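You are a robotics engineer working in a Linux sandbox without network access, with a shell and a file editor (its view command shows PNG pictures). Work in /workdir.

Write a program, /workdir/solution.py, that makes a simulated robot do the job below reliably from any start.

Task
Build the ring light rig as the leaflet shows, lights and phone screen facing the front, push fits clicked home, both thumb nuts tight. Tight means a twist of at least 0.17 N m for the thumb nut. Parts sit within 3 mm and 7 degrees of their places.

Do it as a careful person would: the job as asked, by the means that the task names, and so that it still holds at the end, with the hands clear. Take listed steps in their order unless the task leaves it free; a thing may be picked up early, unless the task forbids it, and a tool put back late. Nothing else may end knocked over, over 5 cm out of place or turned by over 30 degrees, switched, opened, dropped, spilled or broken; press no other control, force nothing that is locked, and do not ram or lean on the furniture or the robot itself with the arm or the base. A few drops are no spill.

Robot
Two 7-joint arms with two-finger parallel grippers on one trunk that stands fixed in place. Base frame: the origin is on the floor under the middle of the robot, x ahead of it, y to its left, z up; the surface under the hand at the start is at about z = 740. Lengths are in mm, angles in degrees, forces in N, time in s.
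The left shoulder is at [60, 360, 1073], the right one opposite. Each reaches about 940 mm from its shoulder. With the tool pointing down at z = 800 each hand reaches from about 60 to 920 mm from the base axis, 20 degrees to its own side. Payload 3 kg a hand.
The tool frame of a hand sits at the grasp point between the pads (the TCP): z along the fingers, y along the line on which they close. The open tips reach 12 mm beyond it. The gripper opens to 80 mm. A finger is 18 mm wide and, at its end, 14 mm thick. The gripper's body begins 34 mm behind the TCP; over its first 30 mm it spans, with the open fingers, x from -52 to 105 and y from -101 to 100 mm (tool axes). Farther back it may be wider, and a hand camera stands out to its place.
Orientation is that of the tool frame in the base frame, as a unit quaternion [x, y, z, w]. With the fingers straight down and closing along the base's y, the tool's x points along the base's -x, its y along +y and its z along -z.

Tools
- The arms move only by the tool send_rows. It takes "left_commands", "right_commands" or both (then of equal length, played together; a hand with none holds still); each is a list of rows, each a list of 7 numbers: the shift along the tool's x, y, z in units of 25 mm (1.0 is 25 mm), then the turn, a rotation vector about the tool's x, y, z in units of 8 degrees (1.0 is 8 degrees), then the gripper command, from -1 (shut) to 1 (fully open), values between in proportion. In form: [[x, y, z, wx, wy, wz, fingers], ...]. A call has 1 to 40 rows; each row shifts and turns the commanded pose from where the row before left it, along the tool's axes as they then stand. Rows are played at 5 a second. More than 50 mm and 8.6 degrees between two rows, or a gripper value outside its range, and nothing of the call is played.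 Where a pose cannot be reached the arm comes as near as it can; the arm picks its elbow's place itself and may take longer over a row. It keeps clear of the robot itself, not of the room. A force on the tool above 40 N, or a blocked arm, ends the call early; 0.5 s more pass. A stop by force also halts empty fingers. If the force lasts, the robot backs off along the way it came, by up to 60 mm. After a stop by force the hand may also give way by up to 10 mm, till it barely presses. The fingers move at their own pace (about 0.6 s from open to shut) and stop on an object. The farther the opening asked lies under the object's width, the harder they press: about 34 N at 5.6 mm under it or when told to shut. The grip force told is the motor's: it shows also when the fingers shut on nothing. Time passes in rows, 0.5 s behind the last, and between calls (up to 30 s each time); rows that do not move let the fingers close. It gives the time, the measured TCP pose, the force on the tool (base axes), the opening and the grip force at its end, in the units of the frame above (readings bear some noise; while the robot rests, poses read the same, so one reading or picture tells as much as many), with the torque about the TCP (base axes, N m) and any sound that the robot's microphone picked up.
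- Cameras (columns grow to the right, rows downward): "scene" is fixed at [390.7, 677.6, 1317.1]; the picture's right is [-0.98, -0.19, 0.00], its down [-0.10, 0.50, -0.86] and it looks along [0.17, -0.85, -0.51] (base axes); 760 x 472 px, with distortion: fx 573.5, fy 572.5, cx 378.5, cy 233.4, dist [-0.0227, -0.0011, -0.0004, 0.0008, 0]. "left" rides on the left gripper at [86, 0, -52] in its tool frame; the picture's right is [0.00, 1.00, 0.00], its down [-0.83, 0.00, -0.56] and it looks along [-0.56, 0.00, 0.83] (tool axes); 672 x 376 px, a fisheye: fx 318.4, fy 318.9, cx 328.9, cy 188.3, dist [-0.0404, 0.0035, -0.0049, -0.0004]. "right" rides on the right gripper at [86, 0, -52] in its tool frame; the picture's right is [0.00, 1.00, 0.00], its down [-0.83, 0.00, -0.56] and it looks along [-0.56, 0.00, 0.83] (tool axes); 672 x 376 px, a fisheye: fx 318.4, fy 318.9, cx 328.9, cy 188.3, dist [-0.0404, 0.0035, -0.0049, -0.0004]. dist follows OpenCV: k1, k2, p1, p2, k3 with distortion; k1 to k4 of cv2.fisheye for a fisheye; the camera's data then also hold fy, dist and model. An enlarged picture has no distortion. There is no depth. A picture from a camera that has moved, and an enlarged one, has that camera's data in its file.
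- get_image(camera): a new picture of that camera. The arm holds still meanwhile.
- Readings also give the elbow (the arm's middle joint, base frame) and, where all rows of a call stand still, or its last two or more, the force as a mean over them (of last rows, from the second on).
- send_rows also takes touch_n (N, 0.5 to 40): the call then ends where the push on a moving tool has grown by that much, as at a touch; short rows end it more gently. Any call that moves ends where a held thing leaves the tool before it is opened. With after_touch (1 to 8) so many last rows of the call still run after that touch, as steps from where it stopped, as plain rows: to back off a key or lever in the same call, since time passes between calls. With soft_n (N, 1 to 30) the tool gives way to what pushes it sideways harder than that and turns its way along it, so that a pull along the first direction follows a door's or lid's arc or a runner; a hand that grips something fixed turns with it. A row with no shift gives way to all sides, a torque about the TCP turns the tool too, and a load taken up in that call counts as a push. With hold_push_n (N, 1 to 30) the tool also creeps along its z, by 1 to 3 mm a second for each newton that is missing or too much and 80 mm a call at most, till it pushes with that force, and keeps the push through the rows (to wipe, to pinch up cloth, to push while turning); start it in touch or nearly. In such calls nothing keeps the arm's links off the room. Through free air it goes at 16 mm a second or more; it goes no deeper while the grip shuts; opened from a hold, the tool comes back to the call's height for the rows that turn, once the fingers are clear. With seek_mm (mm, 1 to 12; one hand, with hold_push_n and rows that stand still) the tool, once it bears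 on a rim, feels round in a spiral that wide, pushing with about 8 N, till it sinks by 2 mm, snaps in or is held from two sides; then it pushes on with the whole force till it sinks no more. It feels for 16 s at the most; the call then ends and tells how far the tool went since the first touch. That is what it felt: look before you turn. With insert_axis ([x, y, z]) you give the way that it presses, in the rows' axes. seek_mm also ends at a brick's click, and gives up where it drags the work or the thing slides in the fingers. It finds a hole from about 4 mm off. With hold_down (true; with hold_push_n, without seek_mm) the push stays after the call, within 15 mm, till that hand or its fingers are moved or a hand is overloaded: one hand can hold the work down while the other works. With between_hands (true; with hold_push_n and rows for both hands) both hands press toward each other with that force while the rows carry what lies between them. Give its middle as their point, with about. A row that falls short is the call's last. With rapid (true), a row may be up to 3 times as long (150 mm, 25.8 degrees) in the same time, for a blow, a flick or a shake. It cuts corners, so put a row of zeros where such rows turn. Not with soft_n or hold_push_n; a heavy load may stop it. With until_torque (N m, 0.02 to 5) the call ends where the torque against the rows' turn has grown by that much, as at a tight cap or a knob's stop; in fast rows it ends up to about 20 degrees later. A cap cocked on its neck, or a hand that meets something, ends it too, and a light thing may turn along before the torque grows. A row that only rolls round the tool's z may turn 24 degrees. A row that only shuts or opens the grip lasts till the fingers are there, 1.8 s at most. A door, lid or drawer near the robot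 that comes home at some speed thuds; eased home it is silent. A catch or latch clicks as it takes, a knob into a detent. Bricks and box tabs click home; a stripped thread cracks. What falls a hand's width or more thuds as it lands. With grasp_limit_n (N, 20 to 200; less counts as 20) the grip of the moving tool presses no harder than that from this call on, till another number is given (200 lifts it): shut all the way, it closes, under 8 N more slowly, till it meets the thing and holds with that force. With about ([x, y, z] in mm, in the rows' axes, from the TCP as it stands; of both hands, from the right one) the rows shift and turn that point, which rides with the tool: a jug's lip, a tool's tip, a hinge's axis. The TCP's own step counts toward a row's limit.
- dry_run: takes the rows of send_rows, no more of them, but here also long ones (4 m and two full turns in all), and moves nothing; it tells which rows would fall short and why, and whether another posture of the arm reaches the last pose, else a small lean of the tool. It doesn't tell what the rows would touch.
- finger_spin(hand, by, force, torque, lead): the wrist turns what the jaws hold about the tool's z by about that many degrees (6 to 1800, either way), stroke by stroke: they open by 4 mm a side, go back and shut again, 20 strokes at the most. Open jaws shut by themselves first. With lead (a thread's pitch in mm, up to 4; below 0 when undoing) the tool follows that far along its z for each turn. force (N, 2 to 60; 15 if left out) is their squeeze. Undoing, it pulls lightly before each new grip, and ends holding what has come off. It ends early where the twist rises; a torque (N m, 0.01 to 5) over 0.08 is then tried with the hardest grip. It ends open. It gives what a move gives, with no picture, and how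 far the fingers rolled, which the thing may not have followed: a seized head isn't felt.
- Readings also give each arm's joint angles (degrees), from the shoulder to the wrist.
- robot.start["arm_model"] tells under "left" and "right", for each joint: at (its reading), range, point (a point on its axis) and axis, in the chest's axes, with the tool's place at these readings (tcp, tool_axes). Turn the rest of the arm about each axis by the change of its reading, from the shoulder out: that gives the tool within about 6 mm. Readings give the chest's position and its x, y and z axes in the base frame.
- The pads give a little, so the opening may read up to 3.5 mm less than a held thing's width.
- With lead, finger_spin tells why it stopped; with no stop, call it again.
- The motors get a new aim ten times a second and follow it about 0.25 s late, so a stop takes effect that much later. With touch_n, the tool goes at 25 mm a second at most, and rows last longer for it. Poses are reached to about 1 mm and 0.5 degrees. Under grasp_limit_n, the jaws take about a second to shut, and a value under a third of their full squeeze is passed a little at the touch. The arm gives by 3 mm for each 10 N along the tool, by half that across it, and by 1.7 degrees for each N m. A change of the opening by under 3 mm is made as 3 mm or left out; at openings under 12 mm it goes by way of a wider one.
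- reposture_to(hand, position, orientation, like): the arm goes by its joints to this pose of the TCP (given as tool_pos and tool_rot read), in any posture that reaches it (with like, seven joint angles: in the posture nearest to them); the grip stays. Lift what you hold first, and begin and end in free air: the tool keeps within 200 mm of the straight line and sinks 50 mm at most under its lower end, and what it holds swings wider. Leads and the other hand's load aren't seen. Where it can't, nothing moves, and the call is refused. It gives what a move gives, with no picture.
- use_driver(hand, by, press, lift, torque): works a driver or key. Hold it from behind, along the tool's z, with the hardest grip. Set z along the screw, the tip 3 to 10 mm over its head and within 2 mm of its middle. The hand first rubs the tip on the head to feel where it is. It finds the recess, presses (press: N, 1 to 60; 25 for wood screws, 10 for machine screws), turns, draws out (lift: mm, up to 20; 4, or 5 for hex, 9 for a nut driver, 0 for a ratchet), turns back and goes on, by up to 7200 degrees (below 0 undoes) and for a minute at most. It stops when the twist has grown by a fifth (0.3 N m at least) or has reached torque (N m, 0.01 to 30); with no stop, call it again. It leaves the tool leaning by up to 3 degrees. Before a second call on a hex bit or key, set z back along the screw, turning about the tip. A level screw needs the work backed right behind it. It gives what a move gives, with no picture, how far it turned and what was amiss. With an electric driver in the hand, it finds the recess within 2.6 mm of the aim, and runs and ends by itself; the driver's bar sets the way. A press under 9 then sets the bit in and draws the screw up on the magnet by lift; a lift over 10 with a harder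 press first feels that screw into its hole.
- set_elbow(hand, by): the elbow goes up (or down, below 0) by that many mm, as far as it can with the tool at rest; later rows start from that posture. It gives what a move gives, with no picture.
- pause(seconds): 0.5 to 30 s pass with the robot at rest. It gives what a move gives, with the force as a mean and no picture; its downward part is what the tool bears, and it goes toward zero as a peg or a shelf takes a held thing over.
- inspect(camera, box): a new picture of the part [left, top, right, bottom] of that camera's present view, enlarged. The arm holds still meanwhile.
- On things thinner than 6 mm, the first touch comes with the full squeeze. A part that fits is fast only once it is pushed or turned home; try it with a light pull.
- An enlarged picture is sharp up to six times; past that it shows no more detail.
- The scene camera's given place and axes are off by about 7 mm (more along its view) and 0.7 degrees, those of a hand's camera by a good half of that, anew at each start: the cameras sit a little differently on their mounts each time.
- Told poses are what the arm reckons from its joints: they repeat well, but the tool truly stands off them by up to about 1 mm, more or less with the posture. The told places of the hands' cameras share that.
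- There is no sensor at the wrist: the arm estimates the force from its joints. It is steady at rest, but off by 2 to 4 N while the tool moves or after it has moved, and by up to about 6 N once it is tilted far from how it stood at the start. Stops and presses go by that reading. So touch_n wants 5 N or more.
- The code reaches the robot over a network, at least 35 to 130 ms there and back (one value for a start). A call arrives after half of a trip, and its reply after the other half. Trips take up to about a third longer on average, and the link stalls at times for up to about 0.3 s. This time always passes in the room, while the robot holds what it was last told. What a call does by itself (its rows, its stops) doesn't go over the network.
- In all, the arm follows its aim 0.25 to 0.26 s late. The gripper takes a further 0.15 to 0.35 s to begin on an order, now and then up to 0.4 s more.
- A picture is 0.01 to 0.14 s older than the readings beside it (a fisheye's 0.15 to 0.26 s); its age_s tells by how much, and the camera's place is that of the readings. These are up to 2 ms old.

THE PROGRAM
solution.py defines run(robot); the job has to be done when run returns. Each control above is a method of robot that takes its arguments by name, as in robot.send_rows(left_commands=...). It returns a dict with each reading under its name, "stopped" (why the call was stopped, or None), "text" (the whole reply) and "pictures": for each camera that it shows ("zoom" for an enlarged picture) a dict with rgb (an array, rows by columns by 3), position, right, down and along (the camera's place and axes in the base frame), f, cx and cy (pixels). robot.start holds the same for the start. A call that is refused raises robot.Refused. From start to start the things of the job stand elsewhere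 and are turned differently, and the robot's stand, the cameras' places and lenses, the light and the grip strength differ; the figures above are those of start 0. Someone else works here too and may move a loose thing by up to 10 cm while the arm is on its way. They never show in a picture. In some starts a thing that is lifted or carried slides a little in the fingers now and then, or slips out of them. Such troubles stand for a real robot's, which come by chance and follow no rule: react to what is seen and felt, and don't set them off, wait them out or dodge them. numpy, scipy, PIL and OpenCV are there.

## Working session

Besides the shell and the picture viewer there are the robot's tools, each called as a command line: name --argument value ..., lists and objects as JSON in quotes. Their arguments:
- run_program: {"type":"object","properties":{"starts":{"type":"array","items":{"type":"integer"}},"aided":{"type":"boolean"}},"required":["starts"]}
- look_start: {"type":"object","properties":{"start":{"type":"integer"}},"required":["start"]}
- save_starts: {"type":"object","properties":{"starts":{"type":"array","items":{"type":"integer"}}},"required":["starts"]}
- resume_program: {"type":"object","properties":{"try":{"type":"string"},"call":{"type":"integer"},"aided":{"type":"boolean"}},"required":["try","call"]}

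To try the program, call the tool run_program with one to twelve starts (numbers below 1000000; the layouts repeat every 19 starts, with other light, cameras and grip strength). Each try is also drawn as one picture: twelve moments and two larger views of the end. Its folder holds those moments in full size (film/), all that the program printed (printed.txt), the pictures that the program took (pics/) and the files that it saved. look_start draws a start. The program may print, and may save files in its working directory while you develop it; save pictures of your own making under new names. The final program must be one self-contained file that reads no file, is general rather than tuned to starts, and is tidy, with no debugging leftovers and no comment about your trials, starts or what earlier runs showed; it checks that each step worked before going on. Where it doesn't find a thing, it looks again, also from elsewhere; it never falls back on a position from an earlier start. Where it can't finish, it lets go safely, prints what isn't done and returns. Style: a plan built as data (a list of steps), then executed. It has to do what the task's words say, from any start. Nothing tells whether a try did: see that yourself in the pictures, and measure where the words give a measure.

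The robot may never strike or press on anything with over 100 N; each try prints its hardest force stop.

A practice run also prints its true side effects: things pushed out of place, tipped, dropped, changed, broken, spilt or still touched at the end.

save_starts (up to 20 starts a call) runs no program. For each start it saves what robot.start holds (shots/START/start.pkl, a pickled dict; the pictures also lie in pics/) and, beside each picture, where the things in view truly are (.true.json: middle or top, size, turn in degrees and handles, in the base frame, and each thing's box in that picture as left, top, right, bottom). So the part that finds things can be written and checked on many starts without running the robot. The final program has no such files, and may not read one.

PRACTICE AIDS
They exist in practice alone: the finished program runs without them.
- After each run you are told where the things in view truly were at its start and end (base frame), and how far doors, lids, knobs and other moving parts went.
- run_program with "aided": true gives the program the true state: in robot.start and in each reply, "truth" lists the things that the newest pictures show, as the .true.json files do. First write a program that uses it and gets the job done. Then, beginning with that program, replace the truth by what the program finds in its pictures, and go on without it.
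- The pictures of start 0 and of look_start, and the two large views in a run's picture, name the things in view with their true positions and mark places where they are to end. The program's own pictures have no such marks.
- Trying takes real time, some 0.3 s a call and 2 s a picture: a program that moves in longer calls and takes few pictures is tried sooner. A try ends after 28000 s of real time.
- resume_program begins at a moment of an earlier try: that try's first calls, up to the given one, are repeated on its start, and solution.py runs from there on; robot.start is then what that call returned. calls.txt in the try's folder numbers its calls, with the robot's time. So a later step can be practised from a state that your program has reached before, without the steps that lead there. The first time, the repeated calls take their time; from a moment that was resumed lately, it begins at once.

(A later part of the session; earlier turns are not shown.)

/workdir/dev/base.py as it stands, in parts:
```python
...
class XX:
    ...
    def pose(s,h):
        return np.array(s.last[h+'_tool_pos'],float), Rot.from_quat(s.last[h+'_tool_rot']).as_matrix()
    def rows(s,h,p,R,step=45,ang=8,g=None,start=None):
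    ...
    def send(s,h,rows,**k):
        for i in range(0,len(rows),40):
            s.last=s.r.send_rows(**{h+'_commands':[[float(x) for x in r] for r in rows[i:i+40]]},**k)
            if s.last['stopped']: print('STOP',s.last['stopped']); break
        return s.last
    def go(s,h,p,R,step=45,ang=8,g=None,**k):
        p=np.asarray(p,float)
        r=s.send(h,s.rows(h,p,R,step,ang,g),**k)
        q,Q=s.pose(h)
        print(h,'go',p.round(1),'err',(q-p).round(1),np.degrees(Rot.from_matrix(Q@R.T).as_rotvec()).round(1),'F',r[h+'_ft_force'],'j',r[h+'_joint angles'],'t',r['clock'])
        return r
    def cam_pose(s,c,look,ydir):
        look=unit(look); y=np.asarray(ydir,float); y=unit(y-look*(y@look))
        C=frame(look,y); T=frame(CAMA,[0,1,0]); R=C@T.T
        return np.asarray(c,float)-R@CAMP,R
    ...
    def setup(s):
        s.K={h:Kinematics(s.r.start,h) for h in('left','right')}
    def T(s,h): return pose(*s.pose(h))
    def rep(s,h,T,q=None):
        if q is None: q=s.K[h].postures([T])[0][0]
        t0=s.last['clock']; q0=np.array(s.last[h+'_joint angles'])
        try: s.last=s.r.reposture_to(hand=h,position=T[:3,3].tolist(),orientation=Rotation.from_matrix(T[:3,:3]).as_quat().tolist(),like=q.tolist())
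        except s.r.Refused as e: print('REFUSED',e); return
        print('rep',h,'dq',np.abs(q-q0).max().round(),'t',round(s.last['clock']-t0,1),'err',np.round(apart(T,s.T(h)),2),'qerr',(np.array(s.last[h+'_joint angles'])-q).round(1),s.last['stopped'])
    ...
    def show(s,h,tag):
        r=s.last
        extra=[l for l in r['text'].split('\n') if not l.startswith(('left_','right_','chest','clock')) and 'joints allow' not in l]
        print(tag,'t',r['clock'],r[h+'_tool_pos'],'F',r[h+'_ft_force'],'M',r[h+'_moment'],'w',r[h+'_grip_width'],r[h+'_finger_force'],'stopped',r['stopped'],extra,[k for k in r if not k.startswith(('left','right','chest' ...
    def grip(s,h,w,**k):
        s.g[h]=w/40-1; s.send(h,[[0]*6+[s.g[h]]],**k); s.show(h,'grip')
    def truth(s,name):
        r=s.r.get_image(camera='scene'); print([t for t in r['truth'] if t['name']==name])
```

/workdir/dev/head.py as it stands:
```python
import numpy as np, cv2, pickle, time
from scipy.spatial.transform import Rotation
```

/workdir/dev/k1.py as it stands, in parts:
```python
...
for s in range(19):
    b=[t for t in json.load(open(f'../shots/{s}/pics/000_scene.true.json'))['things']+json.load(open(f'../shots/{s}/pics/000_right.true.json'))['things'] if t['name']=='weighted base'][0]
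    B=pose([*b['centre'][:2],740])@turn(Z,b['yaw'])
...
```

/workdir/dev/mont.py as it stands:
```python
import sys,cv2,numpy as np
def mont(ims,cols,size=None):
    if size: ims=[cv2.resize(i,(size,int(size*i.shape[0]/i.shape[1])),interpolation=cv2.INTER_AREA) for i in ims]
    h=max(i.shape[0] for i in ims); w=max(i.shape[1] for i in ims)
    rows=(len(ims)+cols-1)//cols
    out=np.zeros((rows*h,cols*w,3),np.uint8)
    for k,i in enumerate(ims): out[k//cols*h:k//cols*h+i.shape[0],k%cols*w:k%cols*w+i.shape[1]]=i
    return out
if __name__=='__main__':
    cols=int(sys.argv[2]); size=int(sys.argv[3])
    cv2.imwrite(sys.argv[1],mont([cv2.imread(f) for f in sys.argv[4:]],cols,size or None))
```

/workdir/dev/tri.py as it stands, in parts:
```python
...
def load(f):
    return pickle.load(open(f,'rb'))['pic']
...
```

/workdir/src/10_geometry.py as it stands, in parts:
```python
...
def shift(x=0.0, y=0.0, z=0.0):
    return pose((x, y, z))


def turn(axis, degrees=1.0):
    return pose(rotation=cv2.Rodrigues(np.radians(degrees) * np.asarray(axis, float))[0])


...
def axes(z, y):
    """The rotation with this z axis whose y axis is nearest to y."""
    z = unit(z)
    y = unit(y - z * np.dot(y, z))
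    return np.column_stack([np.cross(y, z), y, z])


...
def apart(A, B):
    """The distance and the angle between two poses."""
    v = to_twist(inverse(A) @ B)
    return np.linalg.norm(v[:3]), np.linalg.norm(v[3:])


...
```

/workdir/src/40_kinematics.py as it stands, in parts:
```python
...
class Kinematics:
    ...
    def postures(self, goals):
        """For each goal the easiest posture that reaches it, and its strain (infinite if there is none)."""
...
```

View /workdir/runs/008_start2/film.png

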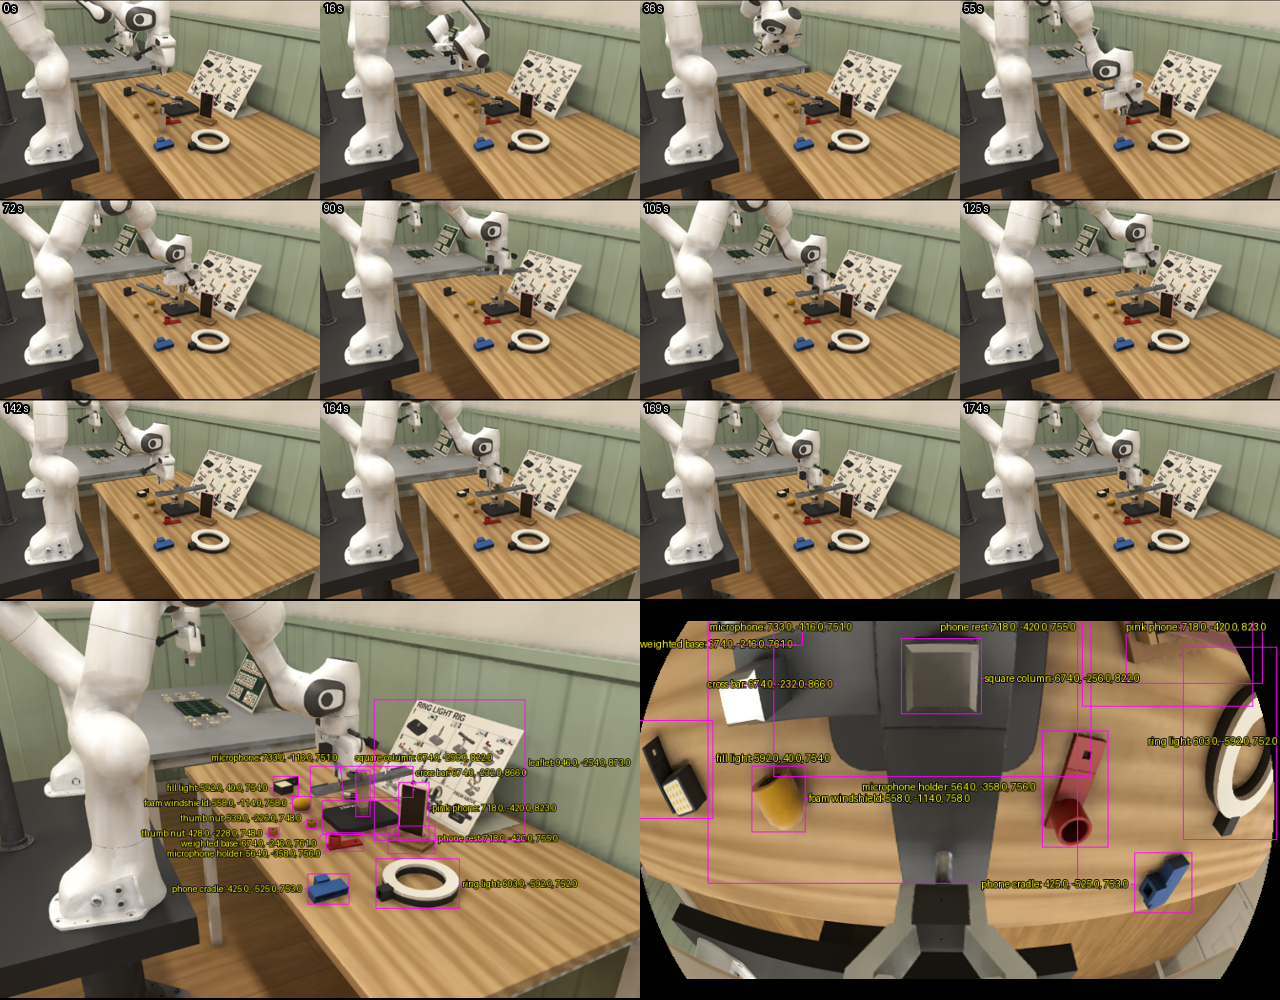

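```bash
cd /workdir/dev && python3 - <<'EOF'
import cv2,numpy as np
ims=[cv2.imread(f'leafrow{k}.png') for k in range(3)]
print([i.shape for i in ims])
ims=[cv2.resize(i,(1600,int(1600*i.shape[0]/i.shape[1])),interpolation=cv2.INTER_AREA) for i in ims]
cv2.imwrite('m1.png',np.vstack(ims))
EOF
```

```text
[(1344, 1344, 3), (1344, 1344, 3), (1344, 1344, 3)]
```

View /workdir/dev/m1.png

```text
read_image /workdir/dev/m1.png failed: ret.returncode=1, ret.stderr=b'convert: the picture is 1600x4800 pixels; each side may be at most 4096\n'
```

```bash
cd /workdir/dev && python3 mont.py m1.png 3 660 leafrow0.png leafrow1.png leafrow2.png
```

```text
(no output)
```

View /workdir/dev/m1.png

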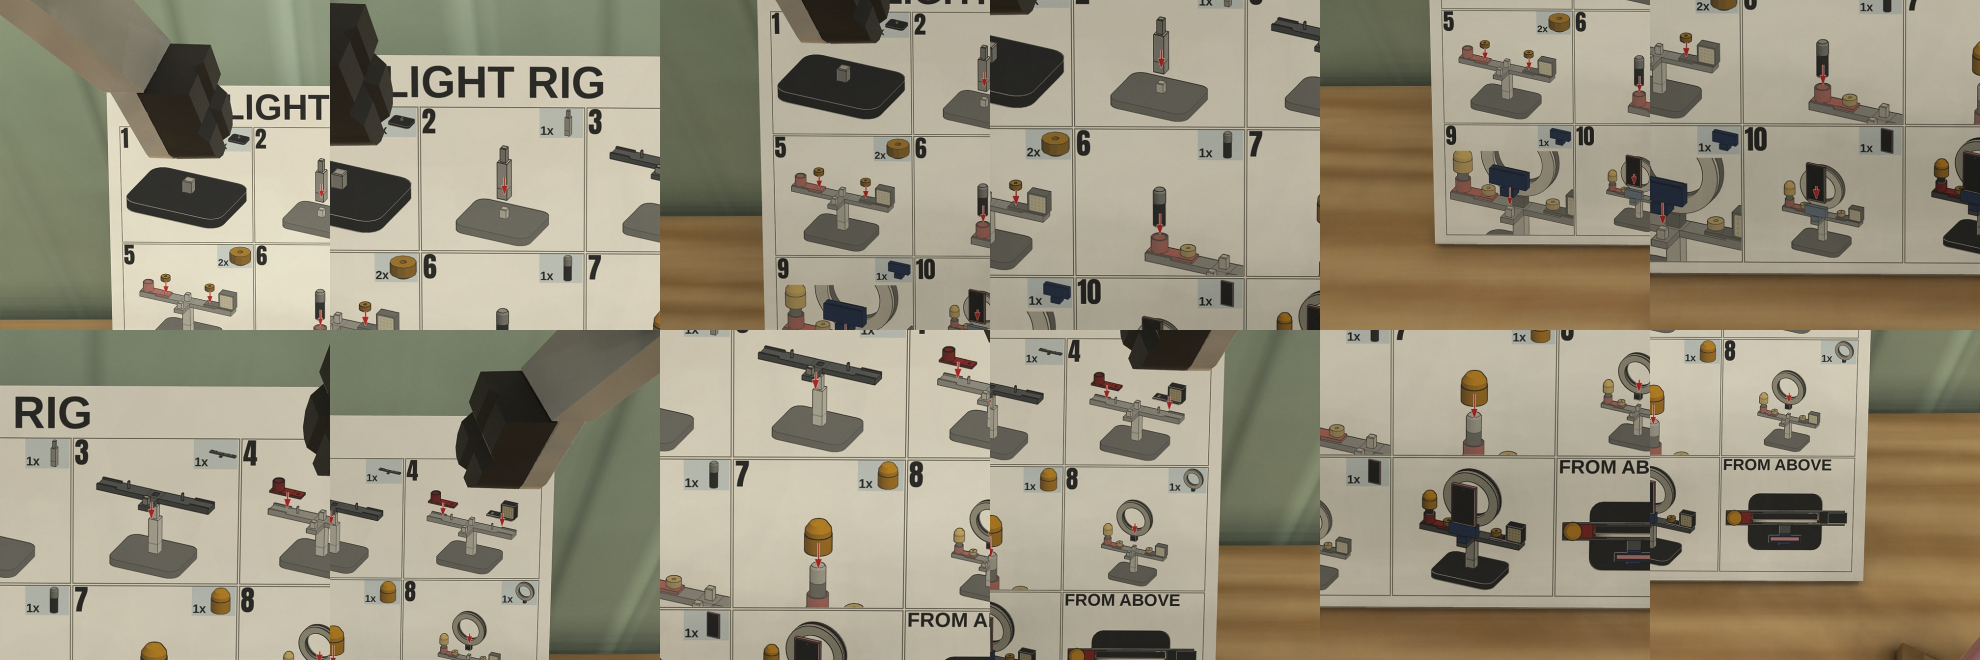

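```bash
cd /workdir && cat > dev/e7.py <<'EOF'
def run(robot):
    x=XX(robot); x.setup(); h='right'
    def quiet(h,T,step=20,**k):
        r=x.send(h,x.rows(h,T[:3,3],T[:3,:3],step),**k); 
        print('  ',h,'err',np.round(apart(T,x.T(h)),1),r[h+'_ft_force'],r[h+'_moment'],r[h+'_grip_width'],r.get('heard'))
    def G(p,a): return pose(p,axes(-Z,turn(Z,a)[:3,1]))
    x.rep('left',G((400,400,1100),0))
    B=pose((657,-228,740))@turn(Z,176); g=G((0,10,34.5),180)
    x.rep(h,shift(z=220)@B@g); x.grip(h,50); quiet(h,shift(z=30)@B@g,30); quiet(h,B@g,10,touch_n=12); x.grip(h,0)
    quiet(h,shift(z=70)@B@g,10); x.last=robot.pause(seconds=1); x.show(h,'held'); x.truth('weighted base')
    B2=pose((699,-193,740))@turn(Z,266)
    quiet(h,shift(z=70)@B2@g); quiet(h,shift(z=8)@B2@g); quiet(h,shift(z=-4)@B2@g,2,touch_n=8); x.grip(h,50); quiet(h,shift(z=150)@B2@g)
EOF
cat dev/head.py src/10_geometry.py src/40_kinematics.py dev/base.py dev/e7.py > solution.py
```

```text
(no output)
```

run_program --starts '[0]' --aided true

```text
start 0: the program ran to its end; ended at 25 s after 14 calls; force stops 0; side effects: none; picture: runs/009_start0/film.png
truly, at the start (base frame, mm): weighted base middle [657.0, -228.0, 761.0], turned 176.0 degrees; cross bar middle [736.0, 108.0, 756.0], turned 96.0 degrees; microphone holder middle [618.0, 104.0, 756.0], turned 28.0 degrees; fill light middle [469.0, 69.0, 766.0], turned -107.0 degrees; pink phone middle [807.0, -416.0, 823.0], turned -121.0 degrees; square column middle [486.0, -412.0, 802.0], turned -116.0 degrees; thumb nut middle [513.0, -171.0, 748.0], turned -102.0 degrees; thumb nut middle [471.0, -267.0, 748.0], turned 29.0 degrees; microphone middle [811.0, -160.0, 751.0], turned -176.0 degrees; foam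 windshield middle [590.0, -104.0, 758.0], turned 126.0 degrees; ring light middle [603.0, -602.0, 752.0], turned -56.0 degrees; phone cradle middle [638.0, -390.0, 753.0], turned 110.0 degrees
truly, at the end (base frame, mm): weighted base middle [627.0, -225.0, 761.0], turned 177.0 degrees; cross bar middle [736.0, 108.0, 756.0], turned 96.0 degrees; microphone holder middle [618.0, 104.0, 756.0], turned 28.0 degrees; fill light middle [469.0, 69.0, 766.0], turned -107.0 degrees; pink phone middle [807.0, -416.0, 823.0], turned -121.0 degrees; square column middle [486.0, -412.0, 802.0], turned -116.0 degrees; thumb nut middle [513.0, -171.0, 748.0], turned -102.0 degrees; thumb nut middle [471.0, -267.0, 748.0], turned 29.0 degrees; microphone middle [811.0, -160.0, 751.0], turned -176.0 degrees; foam windshield middle [590.0, -104.0, 758.0], turned 126.0 degrees; ring light middle [603.0, -602.0, 752.0], turned -56.0 degrees; phone cradle middle [638.0, -390.0, 753.0], turned 110.0 degrees; phone rest middle [807.0, -416.0, 755.0], turned -121.0 degrees; leaflet middle [1004.0, -180.0, 873.0], turned -91.0 degrees
rep left dq 44.0 t 2.0 err [0.73 0.11] qerr [ 0.5 -0.1 -0.4  0.1 -0.4  0.   0.3] None
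rep right dq 46.0 t 2.3 err [0.31 0.43] qerr [ 0.1  0.1 -0.  -0.2 -0.2  0.3  0.1] None
grip t 5.5 [655.8, -238.1, 994.4] F [-1.0, -0.4, -0.6] M [0.11, -0.06, 0.11] w 50.0 0.1 stopped None [] []
   right err [1.7 0.4] [-0.9, 0.2, 0.0] [0.02, -0.05, 0.06] 50.0 None
   right err [0.3 0.4] [0.0, 0.5, -0.6] [0.14, -0.14, -0.02] 50.0 None
grip t 11.0 [656.6, -237.8, 774.5] F [0.0, 0.2, -0.4] M [0.15, -0.13, -0.04] w 0.0 26.8 stopped None [] []
   right err [0.5 0.3] [0.5, 0.7, 0.6] [0.04, -0.13, 0.02] 0.0 None
held t 14.8 [656.2, -238.2, 844.2] F [0.5, 0.7, 0.4] M [0.04, -0.14, 0.02] w 0.0 26.8 stopped None [] []
[{'name': 'weighted base', 'centre': [627.0, -225.0, 761.0], 'size': [180.0, 140.0, 42.0], 'yaw': 177.0, 'tilt': 0, 'foot_top_z': [740.0, 782.0]}]
   right err [0.8 0.3] [0.1, -0.6, -0.2] [0.09, -0.17, -0.02] 0.0 None
   right err [0.7 0.3] [-0.3, -0.4, 0.1] [0.24, -0.12, -0.02] 0.0 None
   right err [1.9 0.2] [-1.1, -0.3, 3.7] [0.02, 0.02, 0.03] 0.0 None
grip t 23.1 [708.4, -193.9, 772.3] F [0.5, 0.0, -0.3] M [0.02, 0.02, 0.01] w 49.7 0.1 stopped None [] []
   right err [1.8 0.3] [0.8, 0.9, -0.4] [-0.01, 0.04, 0.01] 49.7 None
```

```bash
cd /workdir && cat > dev/e7.py <<'EOF'
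def run(robot):
    x=XX(robot); x.setup(); h='right'
    def quiet(h,T,step=20,**k):
        r=x.send(h,x.rows(h,T[:3,3],T[:3,:3],step),**k); 
        print('  ',h,'err',np.round(apart(T,x.T(h)),1),r[h+'_ft_force'],r[h+'_moment'],r[h+'_grip_width'],r.get('heard'))
    def G(p,a): return pose(p,axes(-Z,turn(Z,a)[:3,1]))
    def base():
        t=[t for t in robot.get_image(camera='right')['truth'] if t['name']=='weighted base'][0]; print('base',t['centre'],t['yaw'],'tool',x.T(h)[:3,3],x.last['clock'])
        return pose((*t['centre'][:2],740))@turn(Z,t['yaw'])
    x.rep('left',G((400,400,1100),0))
    B=base(); g=G((0,10,34.5),180)
    x.rep(h,shift(z=220)@B@g); x.grip(h,50)
    for z in(170,120,90,60,30): B=base(); quiet(h,shift(z=z)@B@g,30)
    B=base(); quiet(h,shift(z=30)@B@g,30); quiet(h,B@g,10,touch_n=12); x.grip(h,0)
    quiet(h,shift(z=70)@B@g,10); x.last=robot.pause(seconds=1); x.show(h,'held'); x.truth('weighted base')
    B2=pose((699,-193,740))@turn(Z,266)
    quiet(h,shift(z=70)@B2@g); quiet(h,shift(z=8)@B2@g); quiet(h,shift(z=-4)@B2@g,2,touch_n=8); x.grip(h,50); quiet(h,shift(z=150)@B2@g)
EOF
cat dev/head.py src/10_geometry.py src/40_kinematics.py dev/base.py dev/e7.py > solution.py
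```

```text
(no output)
```

run_program --starts '[0]' --aided true

```text
start 0: the program ran to its end; ended at 29 s after 26 calls; force stops 0; side effects: none; picture: runs/010_start0/film.png
truly, at the start (base frame, mm): weighted base middle [657.0, -228.0, 761.0], turned 176.0 degrees; cross bar middle [736.0, 108.0, 756.0], turned 96.0 degrees; microphone holder middle [618.0, 104.0, 756.0], turned 28.0 degrees; fill light middle [469.0, 69.0, 766.0], turned -107.0 degrees; pink phone middle [807.0, -416.0, 823.0], turned -121.0 degrees; square column middle [486.0, -412.0, 802.0], turned -116.0 degrees; thumb nut middle [513.0, -171.0, 748.0], turned -102.0 degrees; thumb nut middle [471.0, -267.0, 748.0], turned 29.0 degrees; microphone middle [811.0, -160.0, 751.0], turned -176.0 degrees; foam windshield middle [590.0, -104.0, 758.0], turned 126.0 degrees; ring light middle [603.0, -602.0, 752.0], turned -56.0 degrees; phone cradle middle [638.0, -390.0, 753.0], turned 110.0 degrees
truly, at the end (base frame, mm): weighted base middle [699.0, -192.0, 761.0], turned -94.0 degrees; cross bar middle [736.0, 108.0, 756.0], turned 96.0 degrees; microphone holder middle [618.0, 104.0, 756.0], turned 28.0 degrees; fill light middle [469.0, 69.0, 766.0], turned -107.0 degrees; pink phone middle [807.0, -416.0, 823.0], turned -121.0 degrees; square column middle [486.0, -412.0, 802.0], turned -116.0 degrees; thumb nut middle [513.0, -171.0, 748.0], turned -102.0 degrees; thumb nut middle [471.0, -267.0, 748.0], turned 29.0 degrees; microphone middle [811.0, -160.0, 751.0], turned -176.0 degrees; foam windshield middle [590.0, -104.0, 758.0], turned 126.0 degrees; ring light middle [603.0, -602.0, 752.0], turned -56.0 degrees; phone cradle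 middle [638.0, -390.0, 753.0], turned 110.0 degrees; phone rest middle [807.0, -416.0, 755.0], turned -121.0 degrees; leaflet middle [1004.0, -180.0, 873.0], turned -91.0 degrees
rep left dq 44.0 t 1.9 err [0.37 0.16] qerr [ 0.5  0.  -0.4  0.1 -0.4 -0.1  0.3] None
base [657.0, -228.0, 761.0] 176.0 tool [ 420.8 -334.5 1040.1] 1.9
rep right dq 46.0 t 2.2 err [0.41 0.29] qerr [-0.1  0.1  0.2 -0.1 -0.3  0.2  0.4] None
grip t 5.3 [656.0, -237.8, 994.4] F [-0.8, -0.2, -1.0] M [0.12, 0.01, 0.13] w 50.0 0.0 stopped None [] []
base [657.0, -228.0, 761.0] 176.0 tool [ 656.  -237.8  994.4] 5.3
   right err [0.6 0.4] [-0.4, 0.0, -0.1] [0.13, -0.18, -0.03] 50.0 None
base [657.0, -228.0, 761.0] 176.0 tool [ 656.4 -237.9  945.1] 6.6
   right err [0.8 0.3] [-1.0, 0.0, 0.2] [-0.11, -0.09, -0.08] 50.0 None
base [657.0, -228.0, 761.0] 176.0 tool [ 656.3 -238.4  893.8] 7.7
   right err [0.1 0.7] [-0.2, 1.1, 0.0] [0.1, -0.25, -0.04] 50.0 None
base [657.0, -228.0, 761.0] 176.0 tool [ 656.3 -237.9  864.6] 8.8
   right err [0.8 0.4] [0.2, -0.8, -0.8] [0.07, 0.07, -0.06] 50.0 None
base [657.0, -228.0, 761.0] 176.0 tool [ 656.  -237.3  834.1] 9.9
   right err [1.4 0.3] [-0.3, -0.6, -0.5] [-0.01, -0.13, 0.2] 50.0 None
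base [657.0, -228.0, 761.0] 176.0 tool [ 657.1 -238.2  805.6] 10.8
   right err [1.  0.6] [-0.6, -0.2, -1.2] [0.14, -0.16, 0.11] 50.0 None
   right err [0.3 0.2] [0.5, -0.6, 0.5] [0.14, 0.0, 0.29] 50.0 None
grip t 14.9 [656.2, -238.5, 774.4] F [0.2, -1.9, 0.5] M [0.36, -0.14, 0.25] w 16.0 33.6 stopped None [] []
   right err [1.  0.4] [-0.4, -0.8, -16.1] [-0.12, 0.01, 0.06] 16.0 None
held t 18.6 [656.7, -237.2, 844.4] F [-0.5, -0.4, -16.0] M [-0.16, 0.0, 0.06] w 16.0 34.1 stopped None [] []
[{'name': 'weighted base', 'centre': [657.0, -227.0, 831.0], 'size': [180.0, 140.0, 42.0], 'yaw': 176.0, 'tilt': 0, 'foot_top_z': [810.0, 852.0]}]
   right err [0.5 0.5] [-0.7, -0.2, -15.7] [-0.04, -0.38, 0.09] 16.0 None
   right err [1.3 0.4] [-0.1, 0.7, -14.9] [0.19, -0.31, 0.07] 16.0 None
STOP stopped in row 7 (right hand): the force on the tool changed by as much as was asked; the commanded pose now lies on the row's line, as far along as the tool got
   right err [4.3 0.4] [-1.1, 1.2, -14.2] [-0.13, -0.45, 0.04] 16.0 None
grip t 26.5 [708.6, -193.1, 774.8] F [0.0, 0.4, -0.8] M [0.0, -0.13, 0.06] w 50.0 0.2 stopped None [] []
   right err [0.6 0.3] [0.9, -0.5, 0.1] [0.02, 0.09, -0.11] 50.0 None
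```

```bash
cd /workdir
python3 - <<'EOF'
import pickle,numpy as np
np.set_printoptions(precision=2,suppress=True,linewidth=150)
s=pickle.load(open('shots/0/start.pkl','rb'))
m=s['arm_model']['right']
for k in m: print(k,np.array(m[k]).tolist())
print(list(s), list(s['pictures']['left']))
import json
for n in (0,3,7):
    print([x for x in json.load(open(f'shots/{n}/pics/000_left.true.json'))['things'] if x['name'] in('leaflet','phone rest')])
EOF
python3 dev/mont.py dev/m1.png 3 0 shots/{0,3,7,11,14,17}/pics/000_left.png shots/{0,3,7,11,14,17}/pics/000_right.png
```

```text
at [0.55, -31.4, 3.39, 154.15, 2.1, 57.2, 2.33]
range [[-164.0, 164.0], [-99.0, 99.0], [-164.0, 164.0], [6.0, 174.0], [-164.0, 164.0], [-33.0, 179.0], [-209.0, 119.0]]
point [[60.0, -360.0, 0.0], [60.0, -360.0, 0.0], [-104.6, -361.6, 269.7], [-34.4, -356.0, 312.6], [332.7, -338.2, 174.1], [332.7, -338.2, 174.1], [420.7, -334.6, 67.1]]
axis [[0.0, 0.0, 1.0], [-0.0096, 1.0, 0.0], [-0.5209, -0.005, 0.8536], [-0.0601, 0.9977, -0.0308], [0.8401, 0.0339, -0.5414], [-0.0402, 0.9992, 0.0], [0.0003, 0.0001, -1.0]]
slides [False, False, False, False, False, False, False]
tcp [420.7, -334.6, -32.9]
tool_axes [[-1.0, 0.0003, -0.0003], [0.0003, 1.0, 0.0001], [0.0003, 0.0001, -1.0]]
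['stopped', 'text', 'clock', 'left_tool_pos', 'left_tool_rot', 'left_ft_force', 'left_moment', 'left_grip_width', 'left_finger_force', 'left_joint angles', 'left_elbow', 'right_tool_pos', 'right_tool_rot', 'right_ft_force', 'right_moment', 'right_grip_width', 'right_finger_force', 'right_joint angles', 'right_elbow', 'chest position', 'chest axes', 'pictures', 'arm_model'] ['position', 'right', 'down', 'along', 'f', 'cx', 'cy', 'fy', 'dist', 'model', 'age_s', 'rgb']
[]
[{'name': 'phone rest', 'centre': [778.0, -444.0, 755.0], 'size': [100.0, 60.0, 30.0], 'yaw': -79.0, 'tilt': 0, 'foot_top_z': [740.0, 770.0], 'box': [-2, 192, 27, 225]}, {'name': 'leaflet', 'centre': [1008.0, -273.0, 873.0], 'size': [420.0, 193.0, 265.0], 'yaw': -101.0, 'tilt': 0, 'foot_top_z': [740.0, 1005.0], 'box': [-10, 230, 193, 438]}]
[{'name': 'phone rest', 'centre': [662.0, -425.0, 755.0], 'size': [100.0, 60.0, 30.0], 'yaw': -127.0, 'tilt': 0, 'foot_top_z': [740.0, 770.0], 'box': [26, 120, 67, 176]}, {'name': 'leaflet', 'centre': [924.0, -233.0, 873.0], 'size': [420.0, 193.0, 265.0], 'yaw': -90.0, 'tilt': 0, 'foot_top_z': [740.0, 1005.0], 'box': [29, 211, 263, 406]}]
```

View /workdir/dev/m1.png

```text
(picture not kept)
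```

```bash
cd /workdir && python3 - <<'EOF'
import pickle,numpy as np
for n in range(19):
    s=pickle.load(open(f'shots/{n}/start.pkl','rb'))
    print(n,np.round(s['left_tool_pos']),np.round(s['right_tool_pos']),np.round(s['chest position']),end=' | ' if n%2==0 else '\n')
EOF
cat > dev/e8.py <<'EOF'
def run(robot):
    x=XX(robot); x.setup()
    out=[(h,robot.start['pictures'][h],{k:v for k,v in robot.start.items() if k not in('pictures','truth')}) for h in('left','right')]
    truth=list(robot.start['truth'])
    def rep(h,T):
        q=x.K[h].postures([T])[0][0]
        x.last=robot.reposture_to(hand=h,position=T[:3,3].tolist(),orientation=Rotation.from_matrix(T[:3,:3]).as_quat().tolist(),like=q.tolist())
    for h,c,t,yd in [('left',(300,150,1170),(580,100,740),1),('right',(300,-430,1170),(580,-400,740),1),('left',(620,200,1170),(590,100,740),-1),('right',(620,-560,1170),(590,-470,740),-1),('right',(620,-200,1170),(590,-220,740),-1)]:
        p,R=x.cam_pose(c,np.array(t)-c,(0,yd,0))
        rep(h,pose(p,R))
        r=robot.get_image(camera=h); truth+=r['truth']
        out.append((h,r['pictures'][h],{k:v for k,v in x.last.items() if k not in('pictures','truth')}))
    pickle.dump((out,truth),open('survey.pkl','wb'))
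EOF
cat dev/head.py src/10_geometry.py src/40_kinematics.py dev/base.py dev/e8.py > solution.py
```

```text
0 [ 483.   42. 1026.] [ 421. -335. 1040.] [   0.    0. 1073.] | 1 [ 576.  183. 1038.] [ 562. -388. 1078.] [  -0.   -0. 1073.]
2 [ 481.   64. 1027.] [ 459. -414. 1038.] [   0.   -0. 1073.] | 3 [608. 244. 999.] [ 592. -336.  985.] [  -0.    0. 1073.]
4 [ 506.  188. 1086.] [ 548. -283. 1083.] [   0.    0. 1073.] | 5 [ 617.  200. 1020.] [ 550. -387. 1028.] [   0.   -0. 1073.]
6 [ 640.  207. 1017.] [ 519. -374. 1072.] [  -0.    0. 1073.] | 7 [ 573.  138. 1090.] [ 562. -395. 1029.] [  -0.   -0. 1073.]
8 [ 584.  161. 1036.] [ 567. -291. 1073.] [  -0.    0. 1073.] | 9 [ 522.  240. 1008.] [ 540. -270. 1076.] [   0.    0. 1073.]
10 [ 407.   58. 1091.] [ 580. -360.  985.] [   0.   -0. 1073.] | 11 [ 618.  169. 1054.] [ 467. -296. 1056.] [  -0.    0. 1073.]
12 [ 536.  345. 1064.] [ 501. -208. 1069.] [   0.   -0. 1073.] | 13 [ 566.  115. 1043.] [ 501. -443. 1058.] [  -0.    0. 1073.]
14 [ 592.   26. 1042.] [ 353. -411. 1036.] [  -0.    0. 1073.] | 15 [591. 267. 988.] [ 546. -279. 1022.] [  -0.   -0. 1073.]
16 [ 494.  161. 1010.] [ 499. -185. 1053.] [   0.   -0. 1073.] | 17 [ 610.  202. 1089.] [ 575. -261.  994.] [   0.   -0. 1073.]
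18 [ 600.  251. 1003.] [ 552. -207. 1061.] [  -0.    0. 1073.] | 
```

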